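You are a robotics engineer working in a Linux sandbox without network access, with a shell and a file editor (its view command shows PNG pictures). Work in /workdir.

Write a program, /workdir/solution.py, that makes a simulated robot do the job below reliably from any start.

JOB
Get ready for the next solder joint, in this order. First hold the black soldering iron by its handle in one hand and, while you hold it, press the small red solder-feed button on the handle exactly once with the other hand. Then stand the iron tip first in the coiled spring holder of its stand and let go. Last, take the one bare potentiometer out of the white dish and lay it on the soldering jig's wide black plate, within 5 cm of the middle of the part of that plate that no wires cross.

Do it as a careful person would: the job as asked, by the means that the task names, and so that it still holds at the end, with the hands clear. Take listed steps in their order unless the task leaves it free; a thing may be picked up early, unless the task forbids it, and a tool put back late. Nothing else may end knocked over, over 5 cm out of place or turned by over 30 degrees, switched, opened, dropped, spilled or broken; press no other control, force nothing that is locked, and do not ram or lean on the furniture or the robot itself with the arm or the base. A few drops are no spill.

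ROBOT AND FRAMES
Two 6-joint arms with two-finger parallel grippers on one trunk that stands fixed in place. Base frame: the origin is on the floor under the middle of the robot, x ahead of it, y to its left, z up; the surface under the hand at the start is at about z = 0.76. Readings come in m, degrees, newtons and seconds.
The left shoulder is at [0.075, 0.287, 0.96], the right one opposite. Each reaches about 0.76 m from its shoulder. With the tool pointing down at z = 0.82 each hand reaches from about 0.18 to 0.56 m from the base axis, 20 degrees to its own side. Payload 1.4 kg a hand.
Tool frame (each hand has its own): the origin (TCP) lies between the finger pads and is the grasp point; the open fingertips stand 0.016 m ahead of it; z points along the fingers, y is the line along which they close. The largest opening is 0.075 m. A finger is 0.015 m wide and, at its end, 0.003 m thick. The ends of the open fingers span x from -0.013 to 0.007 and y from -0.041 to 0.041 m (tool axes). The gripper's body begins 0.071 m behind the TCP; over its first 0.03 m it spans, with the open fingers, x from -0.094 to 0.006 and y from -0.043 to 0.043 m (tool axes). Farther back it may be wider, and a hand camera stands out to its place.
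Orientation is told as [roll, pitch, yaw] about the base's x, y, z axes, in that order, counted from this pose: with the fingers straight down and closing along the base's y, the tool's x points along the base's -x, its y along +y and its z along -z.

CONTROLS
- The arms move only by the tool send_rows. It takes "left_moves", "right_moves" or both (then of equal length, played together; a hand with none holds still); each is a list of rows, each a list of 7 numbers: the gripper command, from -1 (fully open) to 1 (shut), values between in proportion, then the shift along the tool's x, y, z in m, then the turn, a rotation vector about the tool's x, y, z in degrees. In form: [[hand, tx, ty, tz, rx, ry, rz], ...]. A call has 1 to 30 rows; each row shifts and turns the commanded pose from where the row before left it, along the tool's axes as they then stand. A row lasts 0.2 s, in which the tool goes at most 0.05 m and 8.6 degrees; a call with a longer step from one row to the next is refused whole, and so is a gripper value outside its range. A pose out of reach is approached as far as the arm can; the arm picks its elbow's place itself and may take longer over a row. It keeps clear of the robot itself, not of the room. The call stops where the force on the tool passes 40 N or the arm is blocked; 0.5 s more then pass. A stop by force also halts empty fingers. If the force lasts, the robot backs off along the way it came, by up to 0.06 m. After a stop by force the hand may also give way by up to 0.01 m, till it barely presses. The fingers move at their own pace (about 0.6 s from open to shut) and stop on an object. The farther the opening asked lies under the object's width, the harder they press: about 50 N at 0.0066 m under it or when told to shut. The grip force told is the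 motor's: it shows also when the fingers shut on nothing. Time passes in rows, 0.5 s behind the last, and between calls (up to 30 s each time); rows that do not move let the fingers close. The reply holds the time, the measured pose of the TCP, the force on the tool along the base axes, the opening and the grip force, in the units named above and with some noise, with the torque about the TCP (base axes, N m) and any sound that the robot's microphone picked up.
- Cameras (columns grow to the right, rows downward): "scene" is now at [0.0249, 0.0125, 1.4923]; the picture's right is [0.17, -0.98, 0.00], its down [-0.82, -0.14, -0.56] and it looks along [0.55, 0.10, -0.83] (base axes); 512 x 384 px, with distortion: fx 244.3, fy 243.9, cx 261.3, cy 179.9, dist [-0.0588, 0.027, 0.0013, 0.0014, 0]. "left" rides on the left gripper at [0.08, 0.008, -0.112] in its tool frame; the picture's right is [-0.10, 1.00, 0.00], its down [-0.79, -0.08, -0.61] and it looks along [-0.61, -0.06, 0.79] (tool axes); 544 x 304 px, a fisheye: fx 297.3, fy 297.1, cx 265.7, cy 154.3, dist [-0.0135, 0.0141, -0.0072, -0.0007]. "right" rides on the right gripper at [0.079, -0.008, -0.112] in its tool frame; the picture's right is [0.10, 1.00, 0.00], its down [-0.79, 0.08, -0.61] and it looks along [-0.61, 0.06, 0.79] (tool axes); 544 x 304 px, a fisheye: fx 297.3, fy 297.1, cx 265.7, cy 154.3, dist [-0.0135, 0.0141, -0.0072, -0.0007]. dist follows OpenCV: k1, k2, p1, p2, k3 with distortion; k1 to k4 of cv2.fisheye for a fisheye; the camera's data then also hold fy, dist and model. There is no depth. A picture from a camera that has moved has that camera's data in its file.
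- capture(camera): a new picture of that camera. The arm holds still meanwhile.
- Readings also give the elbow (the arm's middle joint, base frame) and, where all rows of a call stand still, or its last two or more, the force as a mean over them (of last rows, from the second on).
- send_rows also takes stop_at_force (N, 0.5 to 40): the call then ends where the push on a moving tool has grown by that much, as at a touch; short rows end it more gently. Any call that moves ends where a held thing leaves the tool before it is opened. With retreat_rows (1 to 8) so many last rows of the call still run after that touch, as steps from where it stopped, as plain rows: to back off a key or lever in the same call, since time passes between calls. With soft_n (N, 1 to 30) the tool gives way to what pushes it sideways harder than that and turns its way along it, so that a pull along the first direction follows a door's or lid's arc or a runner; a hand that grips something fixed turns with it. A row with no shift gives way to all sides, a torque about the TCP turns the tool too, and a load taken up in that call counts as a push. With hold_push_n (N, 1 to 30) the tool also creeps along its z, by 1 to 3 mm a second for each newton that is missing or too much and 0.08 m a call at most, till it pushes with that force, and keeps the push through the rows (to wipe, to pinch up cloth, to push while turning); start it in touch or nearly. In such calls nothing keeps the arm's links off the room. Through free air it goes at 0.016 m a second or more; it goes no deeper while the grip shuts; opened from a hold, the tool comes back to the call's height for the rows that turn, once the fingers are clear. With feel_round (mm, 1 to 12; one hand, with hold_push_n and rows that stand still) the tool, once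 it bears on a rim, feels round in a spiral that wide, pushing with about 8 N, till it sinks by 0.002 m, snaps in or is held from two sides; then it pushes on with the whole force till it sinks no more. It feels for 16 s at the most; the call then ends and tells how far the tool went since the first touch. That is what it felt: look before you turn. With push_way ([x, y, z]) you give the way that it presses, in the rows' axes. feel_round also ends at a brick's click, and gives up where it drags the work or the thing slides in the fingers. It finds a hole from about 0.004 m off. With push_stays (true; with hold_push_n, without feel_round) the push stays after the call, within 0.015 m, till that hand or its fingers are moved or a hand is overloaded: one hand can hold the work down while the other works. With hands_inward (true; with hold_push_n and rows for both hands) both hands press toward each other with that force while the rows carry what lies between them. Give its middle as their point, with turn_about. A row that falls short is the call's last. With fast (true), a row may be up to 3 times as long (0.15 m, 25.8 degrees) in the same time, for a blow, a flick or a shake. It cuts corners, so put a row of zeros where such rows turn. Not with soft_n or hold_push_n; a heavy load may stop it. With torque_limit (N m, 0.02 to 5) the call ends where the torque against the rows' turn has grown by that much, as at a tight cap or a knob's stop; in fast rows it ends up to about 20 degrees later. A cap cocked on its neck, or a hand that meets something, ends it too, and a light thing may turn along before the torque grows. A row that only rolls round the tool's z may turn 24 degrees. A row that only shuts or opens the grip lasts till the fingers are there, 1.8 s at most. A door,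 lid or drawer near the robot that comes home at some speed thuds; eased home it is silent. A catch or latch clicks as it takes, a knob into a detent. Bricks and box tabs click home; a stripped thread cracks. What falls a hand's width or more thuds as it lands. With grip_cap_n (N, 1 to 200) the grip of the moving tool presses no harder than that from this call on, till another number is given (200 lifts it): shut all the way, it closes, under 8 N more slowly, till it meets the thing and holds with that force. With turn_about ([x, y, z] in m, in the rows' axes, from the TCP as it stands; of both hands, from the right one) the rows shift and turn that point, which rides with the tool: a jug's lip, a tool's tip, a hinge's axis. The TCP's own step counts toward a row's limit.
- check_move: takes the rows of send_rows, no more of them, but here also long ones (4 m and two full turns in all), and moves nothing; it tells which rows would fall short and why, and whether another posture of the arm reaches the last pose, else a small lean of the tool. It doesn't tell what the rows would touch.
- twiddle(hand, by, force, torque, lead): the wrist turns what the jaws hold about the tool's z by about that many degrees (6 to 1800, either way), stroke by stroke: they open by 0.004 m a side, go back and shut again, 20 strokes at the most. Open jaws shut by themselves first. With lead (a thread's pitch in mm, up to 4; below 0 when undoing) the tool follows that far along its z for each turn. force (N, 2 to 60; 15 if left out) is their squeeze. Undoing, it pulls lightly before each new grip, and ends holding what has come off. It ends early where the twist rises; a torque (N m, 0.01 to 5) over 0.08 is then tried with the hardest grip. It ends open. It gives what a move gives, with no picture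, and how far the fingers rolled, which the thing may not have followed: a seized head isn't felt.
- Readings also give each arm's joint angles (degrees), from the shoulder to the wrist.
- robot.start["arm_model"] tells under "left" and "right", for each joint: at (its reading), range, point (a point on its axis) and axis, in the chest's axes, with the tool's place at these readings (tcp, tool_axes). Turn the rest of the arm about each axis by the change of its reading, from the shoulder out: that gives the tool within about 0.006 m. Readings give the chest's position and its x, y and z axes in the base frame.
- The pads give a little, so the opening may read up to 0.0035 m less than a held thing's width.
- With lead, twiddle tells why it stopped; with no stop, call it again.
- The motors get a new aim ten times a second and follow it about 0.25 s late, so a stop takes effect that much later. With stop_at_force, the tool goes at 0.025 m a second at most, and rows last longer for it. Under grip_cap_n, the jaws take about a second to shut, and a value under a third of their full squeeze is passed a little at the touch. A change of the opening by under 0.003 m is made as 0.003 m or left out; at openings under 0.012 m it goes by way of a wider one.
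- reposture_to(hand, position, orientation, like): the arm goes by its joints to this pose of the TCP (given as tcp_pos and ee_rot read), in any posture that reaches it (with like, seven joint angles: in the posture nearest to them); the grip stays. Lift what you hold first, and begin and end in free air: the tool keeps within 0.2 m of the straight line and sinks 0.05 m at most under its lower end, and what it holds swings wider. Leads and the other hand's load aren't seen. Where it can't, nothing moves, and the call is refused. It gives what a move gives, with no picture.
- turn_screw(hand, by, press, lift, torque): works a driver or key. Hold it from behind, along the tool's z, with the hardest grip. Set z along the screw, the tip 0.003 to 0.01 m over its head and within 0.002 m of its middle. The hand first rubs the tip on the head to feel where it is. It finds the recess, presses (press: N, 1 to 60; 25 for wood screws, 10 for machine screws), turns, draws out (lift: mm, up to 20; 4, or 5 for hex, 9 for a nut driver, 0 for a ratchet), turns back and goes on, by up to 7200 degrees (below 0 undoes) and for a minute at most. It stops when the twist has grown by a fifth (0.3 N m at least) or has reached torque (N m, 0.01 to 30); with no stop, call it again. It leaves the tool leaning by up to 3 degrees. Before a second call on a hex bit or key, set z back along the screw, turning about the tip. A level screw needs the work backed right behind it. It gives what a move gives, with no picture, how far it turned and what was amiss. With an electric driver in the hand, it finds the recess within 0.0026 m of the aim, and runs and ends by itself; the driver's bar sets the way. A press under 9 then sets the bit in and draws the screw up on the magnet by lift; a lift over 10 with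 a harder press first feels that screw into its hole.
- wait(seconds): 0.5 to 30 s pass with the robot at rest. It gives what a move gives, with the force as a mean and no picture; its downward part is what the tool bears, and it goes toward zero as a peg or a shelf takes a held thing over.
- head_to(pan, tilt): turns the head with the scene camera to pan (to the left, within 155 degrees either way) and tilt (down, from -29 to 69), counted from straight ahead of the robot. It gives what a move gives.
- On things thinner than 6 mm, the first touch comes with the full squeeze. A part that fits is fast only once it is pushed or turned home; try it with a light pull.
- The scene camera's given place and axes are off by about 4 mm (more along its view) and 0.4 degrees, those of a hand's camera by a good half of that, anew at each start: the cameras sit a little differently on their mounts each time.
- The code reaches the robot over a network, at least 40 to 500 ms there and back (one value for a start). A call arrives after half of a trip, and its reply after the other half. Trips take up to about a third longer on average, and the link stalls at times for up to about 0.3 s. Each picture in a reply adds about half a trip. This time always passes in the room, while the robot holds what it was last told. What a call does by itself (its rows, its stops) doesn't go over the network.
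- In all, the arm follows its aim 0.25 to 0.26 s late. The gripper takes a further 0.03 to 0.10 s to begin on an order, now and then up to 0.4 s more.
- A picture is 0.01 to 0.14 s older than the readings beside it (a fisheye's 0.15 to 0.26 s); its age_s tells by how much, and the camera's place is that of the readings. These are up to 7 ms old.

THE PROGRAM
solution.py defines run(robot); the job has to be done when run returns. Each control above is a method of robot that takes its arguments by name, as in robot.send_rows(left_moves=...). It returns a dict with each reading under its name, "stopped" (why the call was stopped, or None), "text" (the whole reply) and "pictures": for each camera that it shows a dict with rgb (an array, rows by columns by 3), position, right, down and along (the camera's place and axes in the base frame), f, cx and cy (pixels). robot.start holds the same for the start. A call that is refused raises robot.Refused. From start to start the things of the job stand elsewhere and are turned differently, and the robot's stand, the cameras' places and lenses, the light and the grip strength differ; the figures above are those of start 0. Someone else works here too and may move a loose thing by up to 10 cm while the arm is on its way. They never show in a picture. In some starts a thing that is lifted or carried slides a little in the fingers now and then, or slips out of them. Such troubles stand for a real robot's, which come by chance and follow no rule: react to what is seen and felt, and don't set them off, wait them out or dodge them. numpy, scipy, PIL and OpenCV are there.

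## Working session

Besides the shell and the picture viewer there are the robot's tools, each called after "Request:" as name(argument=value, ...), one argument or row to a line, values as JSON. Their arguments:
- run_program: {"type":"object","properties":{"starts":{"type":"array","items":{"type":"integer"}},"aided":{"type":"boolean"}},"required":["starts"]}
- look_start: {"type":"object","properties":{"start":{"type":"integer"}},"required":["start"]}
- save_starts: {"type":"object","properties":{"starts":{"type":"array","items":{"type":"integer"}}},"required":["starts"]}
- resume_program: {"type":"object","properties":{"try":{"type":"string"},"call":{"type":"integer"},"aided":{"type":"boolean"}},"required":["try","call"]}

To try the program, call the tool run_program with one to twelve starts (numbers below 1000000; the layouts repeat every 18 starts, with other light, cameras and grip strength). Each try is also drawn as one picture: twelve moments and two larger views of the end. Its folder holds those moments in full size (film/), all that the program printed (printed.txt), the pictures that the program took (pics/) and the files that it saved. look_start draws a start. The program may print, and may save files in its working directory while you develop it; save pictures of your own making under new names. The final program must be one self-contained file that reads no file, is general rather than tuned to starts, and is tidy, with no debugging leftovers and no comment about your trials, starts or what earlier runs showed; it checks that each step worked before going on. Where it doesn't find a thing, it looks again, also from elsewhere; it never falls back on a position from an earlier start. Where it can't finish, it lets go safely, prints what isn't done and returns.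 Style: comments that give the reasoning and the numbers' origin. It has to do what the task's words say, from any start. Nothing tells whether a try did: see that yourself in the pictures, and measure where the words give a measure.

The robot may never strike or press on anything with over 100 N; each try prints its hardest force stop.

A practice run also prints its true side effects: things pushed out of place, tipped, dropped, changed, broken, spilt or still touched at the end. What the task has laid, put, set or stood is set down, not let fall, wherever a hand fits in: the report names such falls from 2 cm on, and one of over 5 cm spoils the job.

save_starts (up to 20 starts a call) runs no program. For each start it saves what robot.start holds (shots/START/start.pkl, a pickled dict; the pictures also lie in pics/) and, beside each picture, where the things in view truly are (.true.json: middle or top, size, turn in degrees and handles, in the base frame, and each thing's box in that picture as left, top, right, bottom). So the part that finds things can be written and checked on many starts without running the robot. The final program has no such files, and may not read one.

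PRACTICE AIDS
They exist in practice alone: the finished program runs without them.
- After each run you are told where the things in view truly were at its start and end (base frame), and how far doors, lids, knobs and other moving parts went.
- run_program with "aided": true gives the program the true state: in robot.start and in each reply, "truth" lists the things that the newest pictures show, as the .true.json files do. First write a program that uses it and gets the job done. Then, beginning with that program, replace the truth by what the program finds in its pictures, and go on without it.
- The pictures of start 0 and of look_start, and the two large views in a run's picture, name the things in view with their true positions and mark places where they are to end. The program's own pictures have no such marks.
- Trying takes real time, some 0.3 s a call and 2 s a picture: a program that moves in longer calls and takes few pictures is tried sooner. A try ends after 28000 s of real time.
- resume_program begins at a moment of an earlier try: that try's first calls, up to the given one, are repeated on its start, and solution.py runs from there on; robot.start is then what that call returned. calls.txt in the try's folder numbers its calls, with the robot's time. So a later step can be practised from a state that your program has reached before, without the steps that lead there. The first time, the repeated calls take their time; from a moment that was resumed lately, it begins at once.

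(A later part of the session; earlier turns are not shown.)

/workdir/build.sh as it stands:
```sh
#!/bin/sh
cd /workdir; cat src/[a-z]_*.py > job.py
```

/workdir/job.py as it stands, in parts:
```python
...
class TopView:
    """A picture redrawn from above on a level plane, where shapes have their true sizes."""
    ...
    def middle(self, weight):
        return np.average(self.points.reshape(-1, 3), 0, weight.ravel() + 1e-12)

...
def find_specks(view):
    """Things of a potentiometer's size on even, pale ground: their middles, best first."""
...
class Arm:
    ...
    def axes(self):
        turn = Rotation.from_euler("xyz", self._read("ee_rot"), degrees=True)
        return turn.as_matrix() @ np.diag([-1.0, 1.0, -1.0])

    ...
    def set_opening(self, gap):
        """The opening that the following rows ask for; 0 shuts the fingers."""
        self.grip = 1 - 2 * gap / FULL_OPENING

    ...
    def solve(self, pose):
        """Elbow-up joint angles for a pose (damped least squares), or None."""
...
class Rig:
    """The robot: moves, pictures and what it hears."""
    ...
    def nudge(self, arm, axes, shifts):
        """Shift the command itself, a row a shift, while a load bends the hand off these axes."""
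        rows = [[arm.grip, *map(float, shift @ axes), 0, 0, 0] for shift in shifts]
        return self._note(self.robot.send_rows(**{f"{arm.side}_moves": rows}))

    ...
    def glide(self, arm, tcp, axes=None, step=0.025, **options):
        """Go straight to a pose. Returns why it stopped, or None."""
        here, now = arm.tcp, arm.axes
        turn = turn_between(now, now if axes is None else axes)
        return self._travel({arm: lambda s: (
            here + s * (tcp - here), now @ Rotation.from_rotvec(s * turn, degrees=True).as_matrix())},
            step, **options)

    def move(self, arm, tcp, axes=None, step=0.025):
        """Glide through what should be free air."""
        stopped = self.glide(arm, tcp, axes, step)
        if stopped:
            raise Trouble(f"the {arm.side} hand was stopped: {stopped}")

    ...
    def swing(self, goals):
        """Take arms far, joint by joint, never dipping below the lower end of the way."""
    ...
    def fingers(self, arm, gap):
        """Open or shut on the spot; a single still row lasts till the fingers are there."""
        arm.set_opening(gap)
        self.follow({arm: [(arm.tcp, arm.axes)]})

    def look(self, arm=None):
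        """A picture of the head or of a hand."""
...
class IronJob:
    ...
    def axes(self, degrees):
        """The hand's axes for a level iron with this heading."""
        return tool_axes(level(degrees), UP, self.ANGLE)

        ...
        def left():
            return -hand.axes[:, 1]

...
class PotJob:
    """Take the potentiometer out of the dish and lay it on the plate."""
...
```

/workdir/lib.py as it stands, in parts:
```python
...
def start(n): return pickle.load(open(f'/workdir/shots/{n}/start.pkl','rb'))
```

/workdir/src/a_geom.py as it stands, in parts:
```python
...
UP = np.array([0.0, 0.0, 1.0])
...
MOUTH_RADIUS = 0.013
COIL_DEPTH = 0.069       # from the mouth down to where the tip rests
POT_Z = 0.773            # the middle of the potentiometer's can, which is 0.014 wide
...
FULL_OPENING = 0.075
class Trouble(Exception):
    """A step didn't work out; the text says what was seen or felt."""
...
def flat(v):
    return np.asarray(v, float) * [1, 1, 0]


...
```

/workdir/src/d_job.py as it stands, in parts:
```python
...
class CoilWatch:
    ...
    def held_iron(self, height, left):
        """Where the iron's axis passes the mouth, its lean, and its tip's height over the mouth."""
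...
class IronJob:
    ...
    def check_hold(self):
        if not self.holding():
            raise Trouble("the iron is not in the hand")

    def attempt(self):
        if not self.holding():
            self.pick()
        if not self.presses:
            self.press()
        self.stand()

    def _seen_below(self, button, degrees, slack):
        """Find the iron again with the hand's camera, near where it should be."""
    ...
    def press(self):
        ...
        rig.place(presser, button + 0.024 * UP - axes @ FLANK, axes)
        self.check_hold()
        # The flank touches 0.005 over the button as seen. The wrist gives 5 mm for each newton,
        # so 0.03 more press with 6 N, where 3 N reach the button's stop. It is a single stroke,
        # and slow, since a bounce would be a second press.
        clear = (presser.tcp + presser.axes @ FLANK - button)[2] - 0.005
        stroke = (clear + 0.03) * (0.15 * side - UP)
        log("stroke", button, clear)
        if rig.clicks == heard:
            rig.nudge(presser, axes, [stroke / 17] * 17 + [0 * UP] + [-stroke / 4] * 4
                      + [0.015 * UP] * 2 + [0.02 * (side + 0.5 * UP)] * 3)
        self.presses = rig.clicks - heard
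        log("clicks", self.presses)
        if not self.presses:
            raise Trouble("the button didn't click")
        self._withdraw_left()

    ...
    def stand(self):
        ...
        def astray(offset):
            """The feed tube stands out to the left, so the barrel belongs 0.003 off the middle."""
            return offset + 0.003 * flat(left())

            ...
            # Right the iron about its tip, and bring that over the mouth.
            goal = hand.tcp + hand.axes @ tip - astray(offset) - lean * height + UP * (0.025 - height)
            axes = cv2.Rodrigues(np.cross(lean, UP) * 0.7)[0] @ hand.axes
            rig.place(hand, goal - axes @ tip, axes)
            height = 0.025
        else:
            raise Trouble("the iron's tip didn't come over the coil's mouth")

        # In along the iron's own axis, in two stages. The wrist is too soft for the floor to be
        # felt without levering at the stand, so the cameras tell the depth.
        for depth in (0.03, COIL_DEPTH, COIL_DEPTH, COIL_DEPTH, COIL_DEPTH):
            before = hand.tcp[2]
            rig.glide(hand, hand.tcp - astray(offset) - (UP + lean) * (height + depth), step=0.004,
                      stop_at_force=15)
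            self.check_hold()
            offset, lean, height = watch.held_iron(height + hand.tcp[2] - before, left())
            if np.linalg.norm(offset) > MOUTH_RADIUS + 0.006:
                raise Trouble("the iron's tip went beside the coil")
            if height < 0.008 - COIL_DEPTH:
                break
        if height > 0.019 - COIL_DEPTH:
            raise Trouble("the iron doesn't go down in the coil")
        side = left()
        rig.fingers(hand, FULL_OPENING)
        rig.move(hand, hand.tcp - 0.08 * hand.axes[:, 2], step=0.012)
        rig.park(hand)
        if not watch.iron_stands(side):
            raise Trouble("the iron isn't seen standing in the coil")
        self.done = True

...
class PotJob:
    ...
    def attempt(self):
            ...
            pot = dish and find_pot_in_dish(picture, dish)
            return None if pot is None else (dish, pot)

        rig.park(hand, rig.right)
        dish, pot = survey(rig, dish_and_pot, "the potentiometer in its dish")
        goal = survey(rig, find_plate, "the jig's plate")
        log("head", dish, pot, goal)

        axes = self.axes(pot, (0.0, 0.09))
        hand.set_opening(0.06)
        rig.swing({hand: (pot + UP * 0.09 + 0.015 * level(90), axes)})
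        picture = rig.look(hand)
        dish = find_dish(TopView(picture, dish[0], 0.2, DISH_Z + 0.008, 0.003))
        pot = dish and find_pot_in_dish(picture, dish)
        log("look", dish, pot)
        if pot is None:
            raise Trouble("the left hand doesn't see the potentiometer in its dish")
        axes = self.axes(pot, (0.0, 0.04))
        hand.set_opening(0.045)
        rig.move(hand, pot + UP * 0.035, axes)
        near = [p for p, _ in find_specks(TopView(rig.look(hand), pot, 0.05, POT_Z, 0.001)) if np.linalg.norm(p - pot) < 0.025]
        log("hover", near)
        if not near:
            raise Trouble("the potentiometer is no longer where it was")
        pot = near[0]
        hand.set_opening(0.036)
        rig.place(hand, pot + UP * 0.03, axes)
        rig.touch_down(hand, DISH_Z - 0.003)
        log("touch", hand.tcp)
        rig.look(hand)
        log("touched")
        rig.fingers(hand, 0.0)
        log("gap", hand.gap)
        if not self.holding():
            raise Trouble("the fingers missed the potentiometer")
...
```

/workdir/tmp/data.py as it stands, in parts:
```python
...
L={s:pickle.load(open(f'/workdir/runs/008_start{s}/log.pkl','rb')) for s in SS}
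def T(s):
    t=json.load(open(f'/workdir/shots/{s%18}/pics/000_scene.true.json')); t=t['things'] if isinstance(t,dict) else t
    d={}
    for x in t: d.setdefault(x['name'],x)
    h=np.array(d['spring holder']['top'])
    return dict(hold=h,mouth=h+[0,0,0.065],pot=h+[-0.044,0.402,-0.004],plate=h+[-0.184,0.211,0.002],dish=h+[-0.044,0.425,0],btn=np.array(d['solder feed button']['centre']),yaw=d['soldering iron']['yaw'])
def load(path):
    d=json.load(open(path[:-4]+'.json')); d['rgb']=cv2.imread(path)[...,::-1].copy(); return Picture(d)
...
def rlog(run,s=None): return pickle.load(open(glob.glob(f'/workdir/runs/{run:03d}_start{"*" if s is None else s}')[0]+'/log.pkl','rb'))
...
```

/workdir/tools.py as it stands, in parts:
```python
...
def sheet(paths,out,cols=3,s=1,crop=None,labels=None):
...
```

```bash
cd /workdir; cat tmp/data.py; ./v 16 | head -120
```

```text
import sys,json,pickle,glob; sys.path.insert(0,'/workdir')
from job import *
from tools import sheet
np.set_printoptions(precision=3,suppress=True,linewidth=170)
SS=[1,2,3,4,5,6,7,9,11,13,15,17]
L={s:pickle.load(open(f'/workdir/runs/008_start{s}/log.pkl','rb')) for s in SS}
def T(s):
    t=json.load(open(f'/workdir/shots/{s%18}/pics/000_scene.true.json')); t=t['things'] if isinstance(t,dict) else t
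    d={}
    for x in t: d.setdefault(x['name'],x)
    h=np.array(d['spring holder']['top'])
    return dict(hold=h,mouth=h+[0,0,0.065],pot=h+[-0.044,0.402,-0.004],plate=h+[-0.184,0.211,0.002],dish=h+[-0.044,0.425,0],btn=np.array(d['solder feed button']['centre']),yaw=d['soldering iron']['yaw'])
def load(path):
    d=json.load(open(path[:-4]+'.json')); d['rgb']=cv2.imread(path)[...,::-1].copy(); return Picture(d)
def pics(run,s=None):
    d=glob.glob(f'/workdir/runs/{run:03d}_start{"*" if s is None else s}')[0]
    return sorted(glob.glob(d+'/pics/*.png'))
def u8(a): return np.clip(a,0,255).astype(np.uint8)
from lib import rpy2R
def P(e):
    pic=Picture(e['pic']); h=e['cam']
    if h!='scene': pic.hide_hand(np.array(e['read'][h+'_tcp_pos']),rpy2R(e['read'][h+'_ee_rot']),e['read'][h+'_finger_gap'])
    return pic
def rlog(run,s=None): return pickle.load(open(glob.glob(f'/workdir/runs/{run:03d}_start{"*" if s is None else s}')[0]+'/log.pkl','rb'))
def show(run,s,idx,out='/workdir/tmp/a.png',cols=3,scale=1,crop=None):
    M=rlog(run,s); sheet([M[i]['pic']['rgb'] for i in idx],out,cols,scale,crop,[f"{i} {M[i]['cam']} {M[i]['tag']}" for i in idx])
== /workdir/runs/016_start0
[c3 p0 t4.9] head iron [ 0.3551 -0.2016  0.784 ] 106.9
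[c7 p2 t10.9] look iron [ 0.3595 -0.2079  0.784 ] 108.8
[c11 p4 t15.3] hover iron [ 0.354  -0.2114  0.784 ] 111.5
[c13 p4 t21.1]   * force stop []
[c14 p4 t22.9]   * force stop []
[c14 p4 t22.9] touch [ 0.3666 -0.2443  0.774 ]
[c17 p6 t24.9] before grip 0.03849 -0.001645
[c18 p6 t27.2] gap 0.0248
[c19 p6 t28.9] press at [ 0.3661 -0.2444  0.88  ] 80 0
[c23 p8 t32.7] in hand [0.0384 0.0038 0.0098] button [ 0.3761 -0.2064  0.8868]
[c28 p10 t43.6] left sees [ 0.3726 -0.209   0.8878] [ 0.448  -0.7795 -0.4379]
[c36 p14 t51.9] hover [ 0.1529 -3.3483 30.5336] share 0.00531
[c44 p18 t59.7] hover [-0.0074 -2.3258 30.6067] share 0.5593
[c46 p18 t63.1] stroke [ 0.3721 -0.2075  0.8878] 0.01824
[c47 p18 t69.3]   *  ['heard: click']
[c47 p18 t69.3] clicks 1
[c52 p19 t81.0] post [ 0.5166 -0.038   0.9273] [ 32.9016  43.8838  62.1381  36.4958  71.9926 -21.9632]
[c60 p24 t92.7] upright [ 12.066   17.7002  94.7032   4.4133  59.9675 -14.1976] [ 12.0651  25.8879 109.6617 -18.7274  59.9681 -14.2003]
[c68 p27 t105.3] measure [-4.5  9.2  0. ] [ 4.5 -3.4  0. ] 0.02803 match [0.85 0.81] [0.0267 0.0345]
[c68 p27 t105.3]    true  [-6.3438  6.6215  0.    ] [ 2.7886 -1.8766  0.    ] 0.02909
[c74 p30 t111.7] measure [-2.5  4.6  0. ] [ 1.5 -1.7  0. ] 0.0229 match [0.86 0.84] [0.0218 0.031 ]
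[c74 p30 t111.7]    true  [-0.5696  0.199   0.    ] [-1.5847  0.7229  0.    ] 0.02416
[c79 p33 t118.7] measure [1.1 6.1 0. ] [-0.8 -3.1  0. ] -0.01312 match [0.84 0.87] [-0.0148 -0.011 ]
[c79 p33 t118.7]    true  [0.8296 3.1142 0.    ] [-2.3873 -0.0995  0.    ] -0.01257
[c84 p36 t125.8] measure [-1.7  8.3  0. ] [  0.  -10.3   0. ] -0.06517 match [0.78 0.7 ] [-0.0705 -0.0578]
[c84 p36 t125.8]    true  [-3.3239  4.6071  0.    ] [-2.6383 -0.6819  0.    ] -0.06643
[c90 p38 t137.3] stands -0.004878 -11.18 -0.07246 0.79610884
[c93 p40 t143.8] head (array([0.506, 0.309, 0.771]), np.float64(90.0)) [0.5113 0.2825 0.773 ] [0.385 0.096 0.779]
[c97 p42 t154.6] look (array([0.644, 0.282, 0.771]), np.float64(157.5)) None
[c97 p42 t154.6] TROUBLE the left hand doesn't see the potentiometer in its dish
[c102 p44 t163.0] head (array([0.506, 0.309, 0.771]), np.float64(90.0)) [0.5122 0.2833 0.773 ] [0.385 0.096 0.779]
[c106 p46 t173.8] look (array([0.644, 0.282, 0.771]), np.float64(157.5)) None
[c106 p46 t173.8] TROUBLE the left hand doesn't see the potentiometer in its dish
[c111 p48 t182.3] head (array([0.506, 0.309, 0.771]), np.float64(90.0)) [0.5115 0.2826 0.773 ] [0.385 0.096 0.779]
[c115 p50 t193.1] look (array([0.644, 0.282, 0.771]), np.float64(157.5)) None
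[c115 p50 t193.1] TROUBLE the left hand doesn't see the potentiometer in its dish
[c120 p52 t201.4] head (array([0.506, 0.309, 0.771]), np.float64(90.0)) [0.5112 0.2827 0.773 ] [0.385 0.096 0.779]
[c124 p54 t212.5] look (array([0.644, 0.282, 0.771]), np.float64(157.5)) None
[c124 p54 t212.5] TROUBLE the left hand doesn't see the potentiometer in its dish
[c128 p54 t222.3] GAVE UP
== /workdir/runs/016_start2
[c3 p0 t5.2] head iron [ 0.3156 -0.3085  0.784 ] 68.4
[c7 p2 t9.6] look iron [ 0.3178 -0.3039  0.784 ] 64.79
[c11 p4 t12.5] hover iron [ 0.3186 -0.3108  0.784 ] 65.32
[c14 p4 t17.6]   * force stop []
[c15 p4 t18.9]   * force stop []
[c15 p4 t18.9] touch [ 0.3027 -0.3425  0.7798]
[c18 p6 t20.1] before grip 0.03485 0.001398
[c19 p6 t21.7] gap 0.0249
[c20 p6 t23.1] press at [ 0.35   -0.3422  0.88  ] 70 0.1053
[c24 p8 t25.5] in hand [0.0344 0.0023 0.0081] button [ 0.3653 -0.3125  0.889 ]
[c30 p10 t36.5] left sees [ 0.3724 -0.3065  0.8845] [ 0.3644 -0.7956 -0.484 ]
[c38 p14 t41.8] hover [ 0.5797 -2.0425 27.9153] share 0.2327
[c40 p14 t44.5] stroke [ 0.3704 -0.3039  0.888 ] 0.02043
[c41 p14 t50.5]   *  ['heard: click']
[c41 p14 t50.5] clicks 1
[c46 p15 t61.4] post [ 0.4629 -0.0592  0.9743] [ 36.9088  38.0759  60.8426  46.1119  67.0731 -29.1201]
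[c54 p20 t70.2] upright [ -4.2648   6.9228 107.1745   8.951   45.7714 -24.4112] [ -4.2642  16.271  122.7491 -15.973   45.7718 -24.4108]
[c62 p23 t81.6] measure [ 17.7 -16.3   0. ] [0.3 2.8 0. ] 0.04336 match [0.84 0.77] [0.0521 0.063 ]
[c62 p23 t81.6]    true  [ 14.5737 -15.4394   0.    ] [-0.6491  2.2954  0.    ] 0.03988
[c68 p26 t85.9] measure [-4.6  4.1  0. ] [0.8 0.2 0. ] 0.01518 match [0.82 0.89] [0.0123 0.0148]
[c68 p26 t85.9]    true  [-7.0375  4.4781  0.    ] [-0.4863 -0.3253  0.    ] 0.01912
[c73 p29 t90.7] measure [-0.2  7.4  0. ] [ 0.8 -2.8  0. ] -0.01335 match [0.78 0.87] [-0.0161 -0.0094]
[c73 p29 t90.7]    true  [-0.1169  2.5038  0.    ] [-2.2934  0.6891  0.    ] -0.01268
[c78 p32 t95.8] measure [-2.9  4.8  0. ] [ 2.9 -6.1  0. ] -0.05572 match [0.71 0.65] [-0.0586 -0.0568]
[c78 p32 t95.8]    true  [-2.1669  3.7455  0.    ] [-2.5588  0.1018  0.    ] -0.06656
[c83 p35 t98.9] measure [-3.6  6.7  0. ] [ 2.5 -8.3  0. ] -0.05534 match [0.68 0.7 ] [-0.0595 -0.0581]
[c83 p35 t98.9]    true  [-1.8897  2.4492  0.    ] [-4.3138 -0.6406  0.    ] -0.06701
[c88 p38 t102.0] measure [-6.4 16.3  0. ] [  7.  -15.7   0. ] -0.04669 match [0.73 0.72] [-0.0558 -0.0593]
[c88 p38 t102.0]    true  [-1.9772  5.2465  0.    ] [-4.4813 -1.3625  0.    ] -0.06685
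[c93 p41 t105.5] measure [ 2.9 18.1  0. ] [ -0.5 -15.7   0. ] -0.05065 match [0.73 0.73] [-0.0599 -0.0597]
[c93 p41 t105.5]    true  [-1.042   5.7466  0.    ] [-6.2549 -1.5793  0.    ] -0.06729
[c99 p43 t114.4] stands 0.0002561 8.273 -0.07118 0.8350608
[c102 p45 t120.2] head (array([0.464, 0.201, 0.771]), np.float64(90.0)) [0.4709 0.1753 0.773 ] [ 0.3393 -0.008   0.779 ]
[c106 p47 t129.1] look None None
[c106 p47 t129.1] TROUBLE the left hand doesn't see the potentiometer in its dish
[c111 p49 t136.1] head (array([0.464, 0.201, 0.771]), np.float64(90.0)) [0.471  0.1751 0.773 ] [ 0.3383 -0.0078  0.779 ]
[c115 p51 t145.2] look None None
[c115 p51 t145.2] TROUBLE the left hand doesn't see the potentiometer in its dish
[c120 p53 t152.3] head (array([0.464, 0.201, 0.771]), np.float64(90.0)) [0.471  0.1751 0.773 ] [ 0.3383 -0.0078  0.779 ]
[c124 p55 t161.4] look None None
[c124 p55 t161.4] TROUBLE the left hand doesn't see the potentiometer in its dish
[c129 p57 t168.6] head (array([0.464, 0.201, 0.771]), np.float64(90.0)) [0.4711 0.1754 0.773 ] [ 0.339 -0.012  0.779]
[c133 p59 t177.5] look None None
[c133 p59 t177.5] TROUBLE the left hand doesn't see the potentiometer in its dish
[c137 p59 t185.3] GAVE UP
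== /workdir/runs/016_start5
[c3 p0 t4.6] head iron [ 0.4462 -0.249   0.784 ] 105.3
[c9 p3 t10.2] look iron [ 0.4426 -0.2489  0.784 ] 106.5
[c13 p5 t13.1] hover iron [ 0.4458 -0.2504  0.784 ] 107.4
[c15 p5 t17.3]   * force stop []
[c16 p5 t19.0]   * force stop []
[c16 p5 t19.0] touch [ 0.4578 -0.2851  0.7815]
[c19 p7 t20.2] before grip 0.0368 0.0006528
[c20 p7 t21.8] gap 0.0251
[c21 p7 t23.2] press at [ 0.4583 -0.2853  0.88  ] 80 0.2964
[c25 p9 t25.8] in hand [0.0369 0.0046 0.0091] button [ 0.4699 -0.2503  0.8878]
[c31 p11 t36.0] left sees [ 0.46   -0.2607  0.8981] [ 0.4282 -0.8081 -0.4046]
[c39 p15 t41.0] hover [ 0.184  -2.2079 28.197 ] share 0.1028
[c46 p19 t44.6] hover [-0.1329  0.3555 27.948 ] share 0.8877
[c54 p23 t49.6] hover [ 1.1615  0.8863 27.9596] share 0.1677
[c57 p23 t53.3] stroke [ 0.4579 -0.2592  0.8997] 0.01911
[c58 p23 t59.2]   *  ['heard: click']
[c58 p23 t59.2] clicks 1
[c63 p24 t69.8] post [0.5349 0.0103 0.9977] [ 28.0146  41.3233  50.5446  50.0042  73.603  -19.7813]
[c73 p30 t79.1] upright [  6.1259  37.6192  65.6882  12.5312  63.6157 -12.151 ] [  6.1241  42.6188  82.5422  -9.2996  63.611  -12.1604]
[c81 p33 t89.3] measure [7.  1.2 0. ] [-2.1 -0.1  0. ] 0.06166 match [0.8 0.7] [0.062 0.056]
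[c81 p33 t89.3]    true  [ 3.3924 -0.1532  0.    ] [-0.5311  1.0504  0.    ] 0.05602
[c87 p36 t93.3] measure [0.6 3.8 0. ] [-1.6 -0.4  0. ] 0.02272 match [0.82 0.81] [0.0208 0.0213]
[c87 p36 t93.3]    true  [-3.2904  4.202   0.    ] [ 1.3398 -0.1034  0.    ] 0.01881
[c92 p39 t98.4] measure [-1.3  6.4  0. ] [-2.  -3.4  0. ] -0.02864 match [0.72 0.83] [-0.0314 -0.0337]
[c92 p39 t98.4]    true  [-2.6843  3.3366  0.    ] [1.0631 0.4439 0.    ] -0.0332
[c97 p42 t102.9] measure [27.9  6.   0. ] [ -5.4 -14.1   0. ] -0.0737 match [0.67 0.69] [-0.0678 -0.0659]
[c97 p42 t102.9]    true  [1.0131 6.4766 0.    ] [ 0.9073 -0.5099  0.    ] -0.06609
[c97 p42 t102.9] TROUBLE the iron's tip went beside the coil
[c103 p43 t116.9] post [0.5346 0.0108 0.9977] [ 27.9878  41.125   50.883   49.8603  73.6142 -19.7665]
[c111 p48 t125.0] upright [  6.1832  37.5982  65.6716  12.5563  63.6673 -12.1231] [  6.1814  42.583   82.5505  -9.2845  63.6625 -12.1325]
[c119 p51 t135.5] measure [7.6 2.2 0. ] [-1.1 -1.   0. ] 0.05565 match [0.78 0.78] [0.0573 0.0562]
[c119 p51 t135.5]    true  [ 5.3553 -0.0799  0.    ] [-0.5311  1.0504  0.    ] 0.05202
```

View /workdir/start0/pics/000_scene.png

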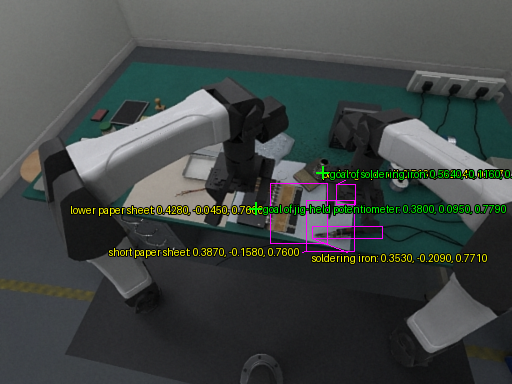

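```bash
cd /workdir/tmp; python -c "
from data import *
ims=[];lab=[]
for s,idx in ((0,(40,42)),(2,(45,47))):
    M=rlog(16,s)
    for i in idx: ims.append(cv2.resize(M[i]['pic']['rgb'],(544,408 if M[i]['cam']=='scene' else 304))[:304] if M[i]['cam']!='scene' else cv2.resize(M[i]['pic']['rgb'][80:232,100:372],(544,304))); lab.append(f'{s} {i}')
sheet(ims,'a.png',2,1.3,None,lab)
"; cat ../tools.py | head -30; cat ../runs/016_start0/printed.txt | head -30; ls ../runs/016_start0
```

```text
import numpy as np, cv2, json, pickle, glob, sys
from PIL import Image
def up(path, out, s=3, crop=None):
    im=Image.open(path).convert('RGB')
    if crop: im=im.crop(crop)
    im=im.resize((int(im.width*s),int(im.height*s)),Image.LANCZOS); im.save(out)
def sheet(paths,out,cols=3,s=1,crop=None,labels=None):
    ims=[]
    for i,p in enumerate(paths):
        im=Image.open(p).convert('RGB') if isinstance(p,str) else Image.fromarray(p)
        if crop: im=im.crop(crop)
        if s!=1: im=im.resize((int(im.width*s),int(im.height*s)),Image.LANCZOS)
        a=np.array(im)
        if labels: cv2.putText(a,str(labels[i]),(4,16),cv2.FONT_HERSHEY_SIMPLEX,0.55,(255,255,0),1,cv2.LINE_AA)
        ims.append(Image.fromarray(a))
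    w=max(i.width for i in ims);h=max(i.height for i in ims)
    rows=(len(ims)+cols-1)//cols
    S=Image.new('RGB',(w*cols,h*rows))
    for i,im in enumerate(ims): S.paste(im,((i%cols)*w,(i//cols)*h))
    S.save(out)
def runsheet(run,out,idx=None,cols=3,s=1,crop=None):
    L=pickle.load(open(glob.glob(f'/workdir/runs/{run:03d}_*')[0]+'/log.pkl','rb'))
    if idx is None: idx=range(len(L))
    sheet([L[i]['pic']['rgb'] for i in idx],out,cols,s,crop,[f"{i} {L[i]['cam']} {L[i]['tag']}" for i in idx])
def runlog(run): return pickle.load(open(glob.glob(f'/workdir/runs/{run:03d}_*')[0]+'/log.pkl','rb'))
calls.txt
dev.txt
film
film.png
log.pkl
pics
printed.txt
solution.py
```

View /workdir/tmp/a.png

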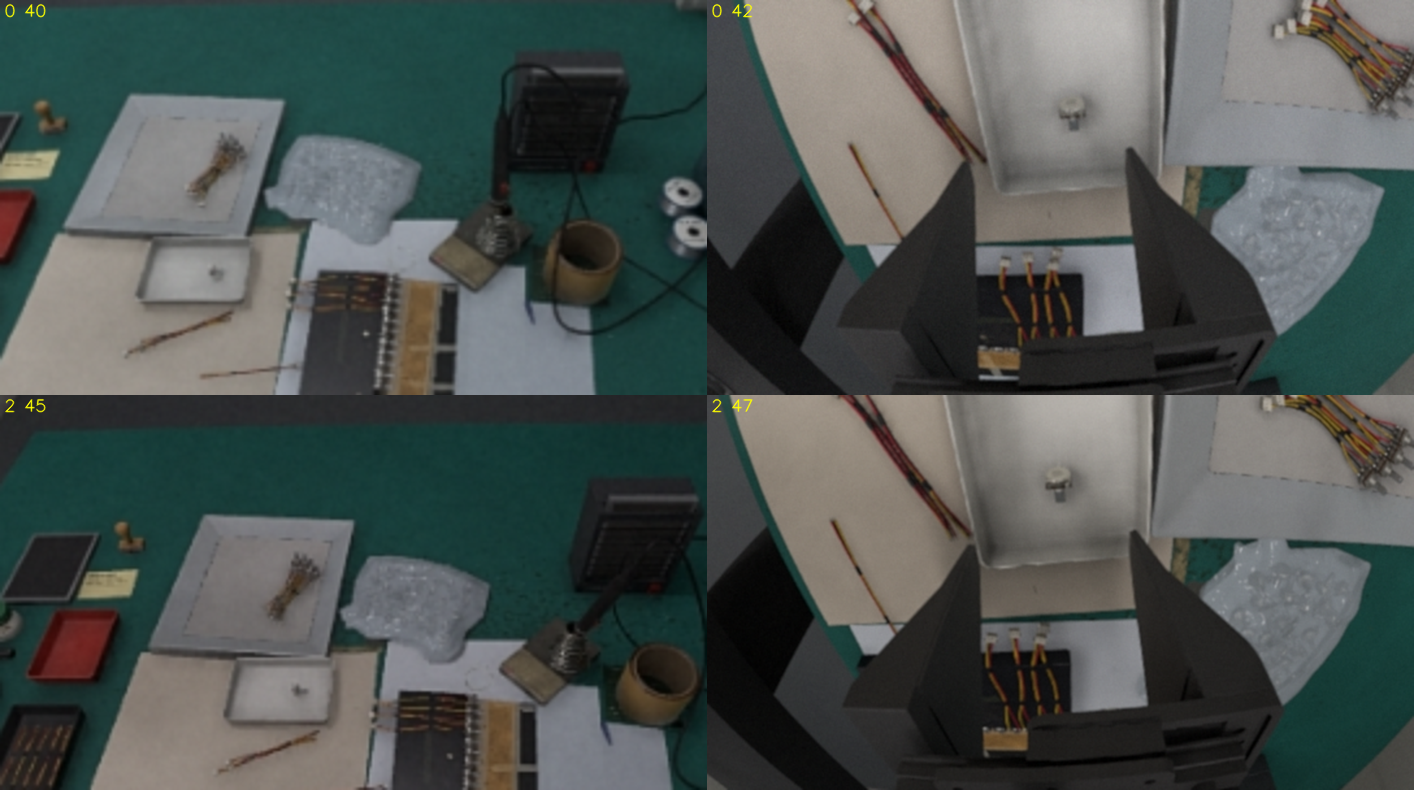

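```bash
cd /workdir/tmp; python -c "
from data import *
for s,idx in ((0,(27,30,33,36)),(2,(23,26,29,32,35,38,41)),(5,(33,36,39,42))):
    M=rlog(16,s)
    for i in idx:
        r=M[i]['read']; print(s,i,r['right_tcp_pos'],r['right_ee_rot'],r['right_wrist_force'],r['right_finger_gap'])
"; sed -n 74,86p ../runs/016_start0/calls.txt | cut -c1-260
```

```text
0 27 [0.5627, -0.115, 1.04] [-0.7, -66.9, 45.7] [0.1, -0.5, 1.2] 0.0248
0 30 [0.5546, -0.113, 1.0373] [-12.2, -67.3, 56.1] [4.1, 0.4, -0.1] 0.0248
0 33 [0.5542, -0.1135, 0.9991] [-15.4, -68.5, 59.0] [-0.1, 0.9, 0.5] 0.0248
0 36 [0.5529, -0.1135, 0.945] [-15.6, -68.7, 59.6] [1.1, 0.1, 1.4] 0.0248
2 23 [0.5222, -0.2302, 1.038] [-2.1, -67.4, 47.1] [-0.1, -0.7, 1.0] 0.0249
2 26 [0.5008, -0.2169, 1.0183] [1.5, -68.9, 43.9] [4.0, -1.3, -0.9] 0.0249
2 29 [0.504, -0.2182, 0.9845] [-1.0, -69.7, 46.2] [-0.2, -0.3, 1.3] 0.0249
2 32 [0.504, -0.2198, 0.9301] [-1.3, -70.1, 46.8] [0.4, -0.6, 1.2] 0.0249
2 35 [0.5031, -0.2194, 0.9286] [-1.5, -71.5, 48.0] [-5.0, -2.0, 8.4] 0.0249
2 38 [0.504, -0.2172, 0.927] [-2.6, -73.5, 50.8] [-7.9, -2.4, 9.3] 0.0249
2 41 [0.5073, -0.2175, 0.9247] [-9.8, -76.8, 60.7] [-9.0, -0.5, 14.0] 0.0249
5 33 [0.6689, -0.167, 1.0389] [0.1, -67.3, 34.8] [-2.4, 0.1, 0.1] 0.025
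5 36 [0.6672, -0.1657, 1.0019] [1.7, -66.0, 33.4] [-0.6, 0.0, -0.2] 0.025
5 39 [0.6664, -0.1658, 0.9499] [1.7, -66.0, 33.4] [0.5, 0.5, 0.4] 0.025
5 42 [0.6691, -0.1659, 0.9165] [1.7, -66.4, 33.6] [-0.6, 0.3, 3.2] 0.025
74 112.8 s capture
75 116.8 s send_rows
76 117.2 s capture
77 118.7 s wait
78 119.1 s capture
79 119.8 s capture
80 123.8 s send_rows
81 124.2 s capture
82 125.8 s wait
83 126.2 s capture
84 127.0 s capture
85 128.8 s send_rows
86 131.0 s send_rows
```

```bash
cd /workdir/tmp; python -c "
from data import *
ims=[];lab=[]
for s in (1,2,4,5,7,15):
    e=L[s][4]; ims.append(e['pic']['rgb']); lab.append(f'{s}')
    print(s,T(s)['pot'],e['read']['left_tcp_pos'],e['read']['left_ee_rot'])
sheet(ims,'a.png',3,2.2,(160,40,380,220),lab)
for t in L[1][4]['truth'] or []: print(t)
class R: pass
r=R(); r.start=pickle.load(open('../shots/0/start.pkl','rb'))
rig=Rig(r); pj=PotJob(rig)
for s in range(18):
    p=T(s)['pot']; a=pj.axes(p,(0,0.04)); print(s,p,np.degrees(np.arccos(-a[2,2])).round(),rig.left.solve((p,a)), np.degrees(np.arccos(-pj.axes(T(s)['plate'],(0.015,0.05))[2,2])).round())
"
```

```text
1 [0.42  0.186 0.773] [0.42, 0.1854, 0.8107] [-0.1, -0.2, -90.1]
2 [0.47  0.186 0.773] [0.4718, 0.1859, 0.8125] [0.3, 0.1, -89.9]
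4 [0.57  0.236 0.773] [0.5773, 0.2353, 0.8137] [1.6, -0.1, -90.0]
5 [0.62  0.236 0.773] [0.6219, 0.2357, 0.811] [15.2, -1.6, -90.2]
7 [0.57  0.286 0.773] [0.5653, 0.2849, 0.8029] [-1.4, 0.2, -90.0]
15 [0.52  0.286 0.773] [0.5207, 0.2861, 0.8118] [0.2, 0.1, -90.4]
{'name': 'soldering iron', 'centre': [0.269, -0.314, 0.771], 'size': [0.227, 0.029, 0.021], 'yaw': 102.0, 'tilt': 0, 'foot_top_z': [0.76, 0.781], 'handles': [[0.282, -0.352, 0.771]]}
{'name': 'solder feed button', 'centre': [0.273, -0.312, 0.782], 'handles': [[0.273, -0.312, 0.784]], 'moves': 'slides', 'axis': [0.0, 0.0, -1.0], 'now': -0.0, 'shut_open': [0.0, 0.002]}
{'name': 'spring holder', 'top': [0.464, -0.216, 0.777], 'size': [0.026, 0.026], 'yaw': -90.0}
{'name': 'jig-held potentiometer', 'centre': [0.42, 0.186, 0.773], 'size': [0.014, 0.014, 0.017], 'yaw': -90.0, 'tilt': 16, 'foot_top_z': [0.763, 0.783]}
{'name': 'black jig plate', 'top': [0.28, -0.005, 0.779], 'size': [0.088, 0.1], 'yaw': -95.0}
{'name': 'potentiometer shaft', 'centre': [0.42, 0.174, 0.769], 'handles': [[0.42, 0.174, 0.768]], 'moves': 'turns', 'axis': [0.0, 0.96, 0.28], 'pivot': [0.42, 0.177, 0.769], 'now': 150.0, 'shut_open': [0.0, 300.0]}
{'name': 'weighing dish', 'centre': [0.42, 0.209, 0.77], 'size': [0.15, 0.105, 0.02], 'yaw': -90.0, 'tilt': 0, 'foot_top_z': [0.76, 0.781]}
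{'name': 'red wire end', 'centre': [0.353, 0.166, 0.762], 'moves': 'turns', 'axis': [-0.01, 0.0, 1.0], 'pivot': [0.344, 0.184, 0.762], 'now': -0.0, 'shut_open': [0.0, 40.0]}
{'name': 'yellow wire end', 'centre': [0.35, 0.165, 0.762], 'moves': 'turns', 'axis': [0.01, 0.0, -1.0], 'pivot': [0.343, 0.183, 0.762], 'now': 0.0, 'shut_open': [0.0, 40.0]}
{'name': 'wire lead', 'centre': [0.349, 0.171, 0.762], 'size': [0.052, 0.004, 0.004], 'yaw': -65.0, 'tilt': 0, 'foot_top_z': [0.76, 0.764]}
{'name': 'red wire end', 'centre': [0.341, 0.174, 0.766], 'moves': 'turns', 'axis': [-0.74, -0.29, 0.61], 'pivot': [0.334, 0.189, 0.767], 'now': -0.0, 'shut_open': [0.0, 40.0]}
{'name': 'red wire end', 'centre': [0.344, 0.169, 0.762], 'moves': 'turns', 'axis': [0.01, 0.0, 1.0], 'pivot': [0.335, 0.189, 0.762], 'now': 0.0, 'shut_open': [0.0, 40.0]}
{'name': 'yellow wire end', 'centre': [0.341, 0.169, 0.761], 'moves': 'turns', 'axis': [-0.01, 0.0, -1.0], 'pivot': [0.336, 0.19, 0.761], 'now': 0.0, 'shut_open': [0.0, 40.0]}
{'name': 'wire lead', 'centre': [0.338, 0.178, 0.765], 'size': [0.046, 0.006, 0.004], 'yaw': -71.0, 'tilt': 53, 'foot_top_z': [0.76, 0.769]}
{'name': 'wire lead', 'centre': [0.34, 0.175, 0.762], 'size': [0.058, 0.006, 0.004], 'yaw': -73.0, 'tilt': 0, 'foot_top_z': [0.76, 0.764]}
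{'name': 'lead wire', 'centre': [0.335, 0.203, 0.762], 'moves': 'turns', 'axis': [0.0, 0.0, 1.0], 'pivot': [0.339, 0.193, 0.762], 'now': 0.0, 'shut_open': [0.0, 100.0]}
0 [0.52  0.286 0.773] 0.0 [  7.2    53.881  73.827  52.304  90.    -82.797] 0.0
1 [0.42  0.186 0.773] 0.0 [ 23.703  39.964  99.998  40.01   89.983 -66.293] 0.0
2 [0.47  0.186 0.773] 0.0 [ 21.084  48.641  83.794  47.56   89.997 -68.915] 0.0
3 [0.52  0.236 0.773] 0.0 [ 13.226  55.969  69.807  54.229  90.004 -76.775] 0.0
4 [0.57  0.236 0.773] 10.0 [ 12.252  58.001  66.514  45.527  90.888 -77.826] 0.0
5 [0.62  0.236 0.773] 20.0 [ 11.419  61.189  62.695  36.183  91.677 -78.877] 10.0
6 [0.47  0.186 0.773] 0.0 [ 21.084  48.641  83.794  47.56   89.997 -68.915] 0.0
7 [0.57  0.286 0.773] 10.0 [  6.795  56.111  70.366  43.573  90.909 -83.282] 0.0
8 [0.52  0.186 0.773] 0.0 [ 18.976  59.527  62.835  57.663  89.989 -71.044] 0.0
9 [0.52  0.236 0.773] 0.0 [ 13.226  55.969  69.807  54.229  90.004 -76.775] 0.0
10 [0.47  0.236 0.773] 0.0 [ 14.771  45.641  89.502  44.859  90.004 -75.231] 0.0
11 [0.47  0.336 0.773] 0.0 [  1.132  43.02   94.352  42.64   89.994 -88.855] 0.0
12 [0.47  0.286 0.773] 0.0 [  8.066  43.775  92.98   43.252  90.001 -81.932] 0.0
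13 [0.42  0.236 0.773] 0.0 [ 16.714  37.02  105.39   37.59   90.004 -73.288] 0.0
14 [0.57  0.286 0.773] 10.0 [  6.795  56.111  70.366  43.573  90.909 -83.282] 0.0
15 [0.52  0.286 0.773] 0.0 [  7.2    53.881  73.827  52.304  90.    -82.797] 0.0
16 [0.57  0.286 0.773] 10.0 [  6.795  56.111  70.366  43.573  90.909 -83.282] 0.0
17 [0.47  0.186 0.773] 0.0 [ 21.084  48.641  83.794  47.56   89.997 -68.915] 0.0
```

View /workdir/tmp/a.png

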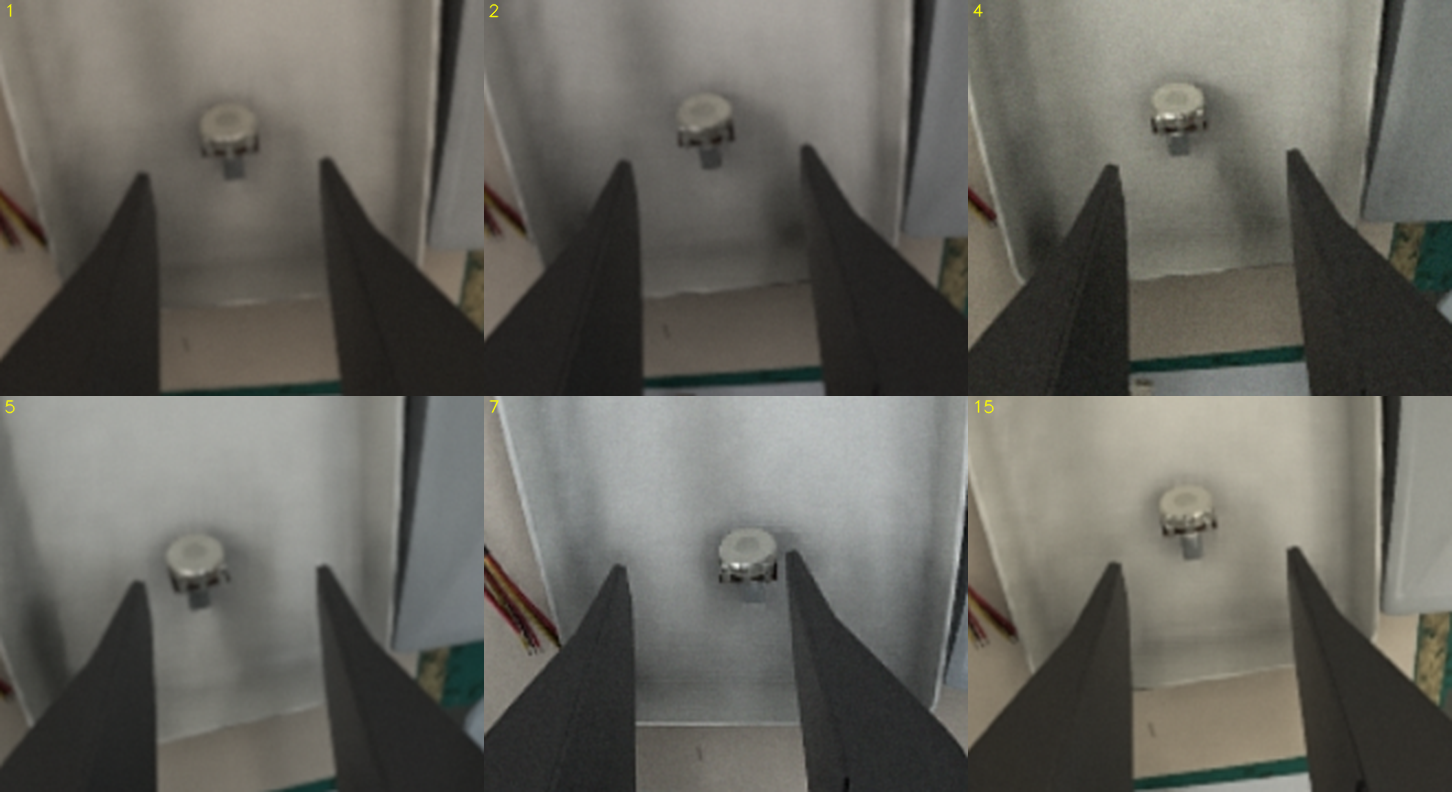

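```bash
cd /workdir; python - <<'EOF'
import re
p='src/d_job.py'; s=open(p).read()
old=s[s.index("        if rig.clicks == heard:\n            rig.nudge(presser, axes, [stroke / 17]"):s.index("        self.presses = rig.clicks - heard")]
new='''        for length, rows in ((1.0, 17), (0.25, 5)):
            if rig.clicks == heard:
                rig.nudge(presser, axes, [stroke * length / rows] * rows)
        rig.nudge(presser, axes, [-stroke / 4] * 4 + [0.015 * UP] * 2
                  + [0.02 * (side + 0.5 * UP)] * 3)
'''
s=s.replace(old,new)
old=s[s.index("        # In along the iron's own axis, in two stages."):s.index("        side = left()\n        rig.fingers(hand, FULL_OPENING)")]
new='''        def tip_z():
            return (hand.tcp + hand.axes @ tip)[2]

        # In along the iron's own axis, at first only so far that both cameras see the barrel.
        mouth_z = tip_z() - height
        rig.glide(hand, hand.tcp - astray(offset) - (UP + lean) * (height + 0.03), step=0.004,
                  stop_at_force=15)
        self.check_hold()
        offset, lean, height = watch.held_iron(tip_z() - mouth_z, left())
        if np.linalg.norm(offset) > MOUTH_RADIUS + 0.002:
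            raise Trouble("the iron's tip went beside the coil")
        # The wrist is too soft to feel the floor without levering at the stand. So the rest goes
        # by the readings, from the mean of the two measured heights.
        floor = (mouth_z + tip_z() - height) / 2 - COIL_DEPTH
        for _ in range(4):
            before = tip_z()
            rig.glide(hand, hand.tcp - UP * (before - floor + 0.001), step=0.004, stop_at_force=15)
            log("short", tip_z() - floor, rig.reading["right_wrist_force"])
            self.check_hold()
            if tip_z() < floor + 0.007:
                break
            if before - tip_z() < 0.004:
                # The hose's end has come down on the rim: take it off and toward the middle.
                rig.move(hand, hand.tcp + 0.015 * UP - 0.004 * flat(left()), step=0.008)
        if tip_z() > floor + 0.019:
            raise Trouble("the iron doesn't go down in the coil")
'''
s=s.replace(old,new)
old=s[s.index("        axes = self.axes(pot, (0.0, 0.09))"):s.index("        hand.set_opening(0.036)\n        rig.place(hand, pot + UP * 0.03")]
new='''        hand.set_opening(0.06)
        rig.swing({hand: (pot + UP * 0.08, self.axes(pot, (0.0, 0.08)))})
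        pot = self._seen_below(pot, 0.04)
        log("look", pot)
        axes = self.axes(pot, (0.0, 0.04))
        hand.set_opening(0.045)
        rig.move(hand, pot + UP * 0.035, axes)
        pot = self._seen_below(pot, 0.025)
        log("hover", pot)
'''
s=s.replace(old,new)
s=s.replace('''    def attempt(self):
        rig, hand = self.rig, self.hand

        def dish_and_pot''','''    def _seen_below(self, pot, slack):
        """Find the potentiometer again with the hand's camera, near where it should be."""
        view = TopView(self.rig.look(self.hand), pot, slack + 0.03, POT_Z, 0.001)
        for place, score in find_specks(view):
            log("speck", place, score)
            if score > 0.2 and np.linalg.norm(place - pot) < slack:
                return place
        raise Trouble("the potentiometer is no longer where it was")

    def attempt(self):
        rig, hand = self.rig, self.hand

        def dish_and_pot''')
open(p,'w').write(s)
p='src/a_geom.py'; s=open(p).read()
s=s.replace("COIL_DEPTH = 0.069 ","COIL_DEPTH = 0.067 ")
open(p,'w').write(s)
EOF
./build.sh; python -c "import job"
```

```text
(no output)
```

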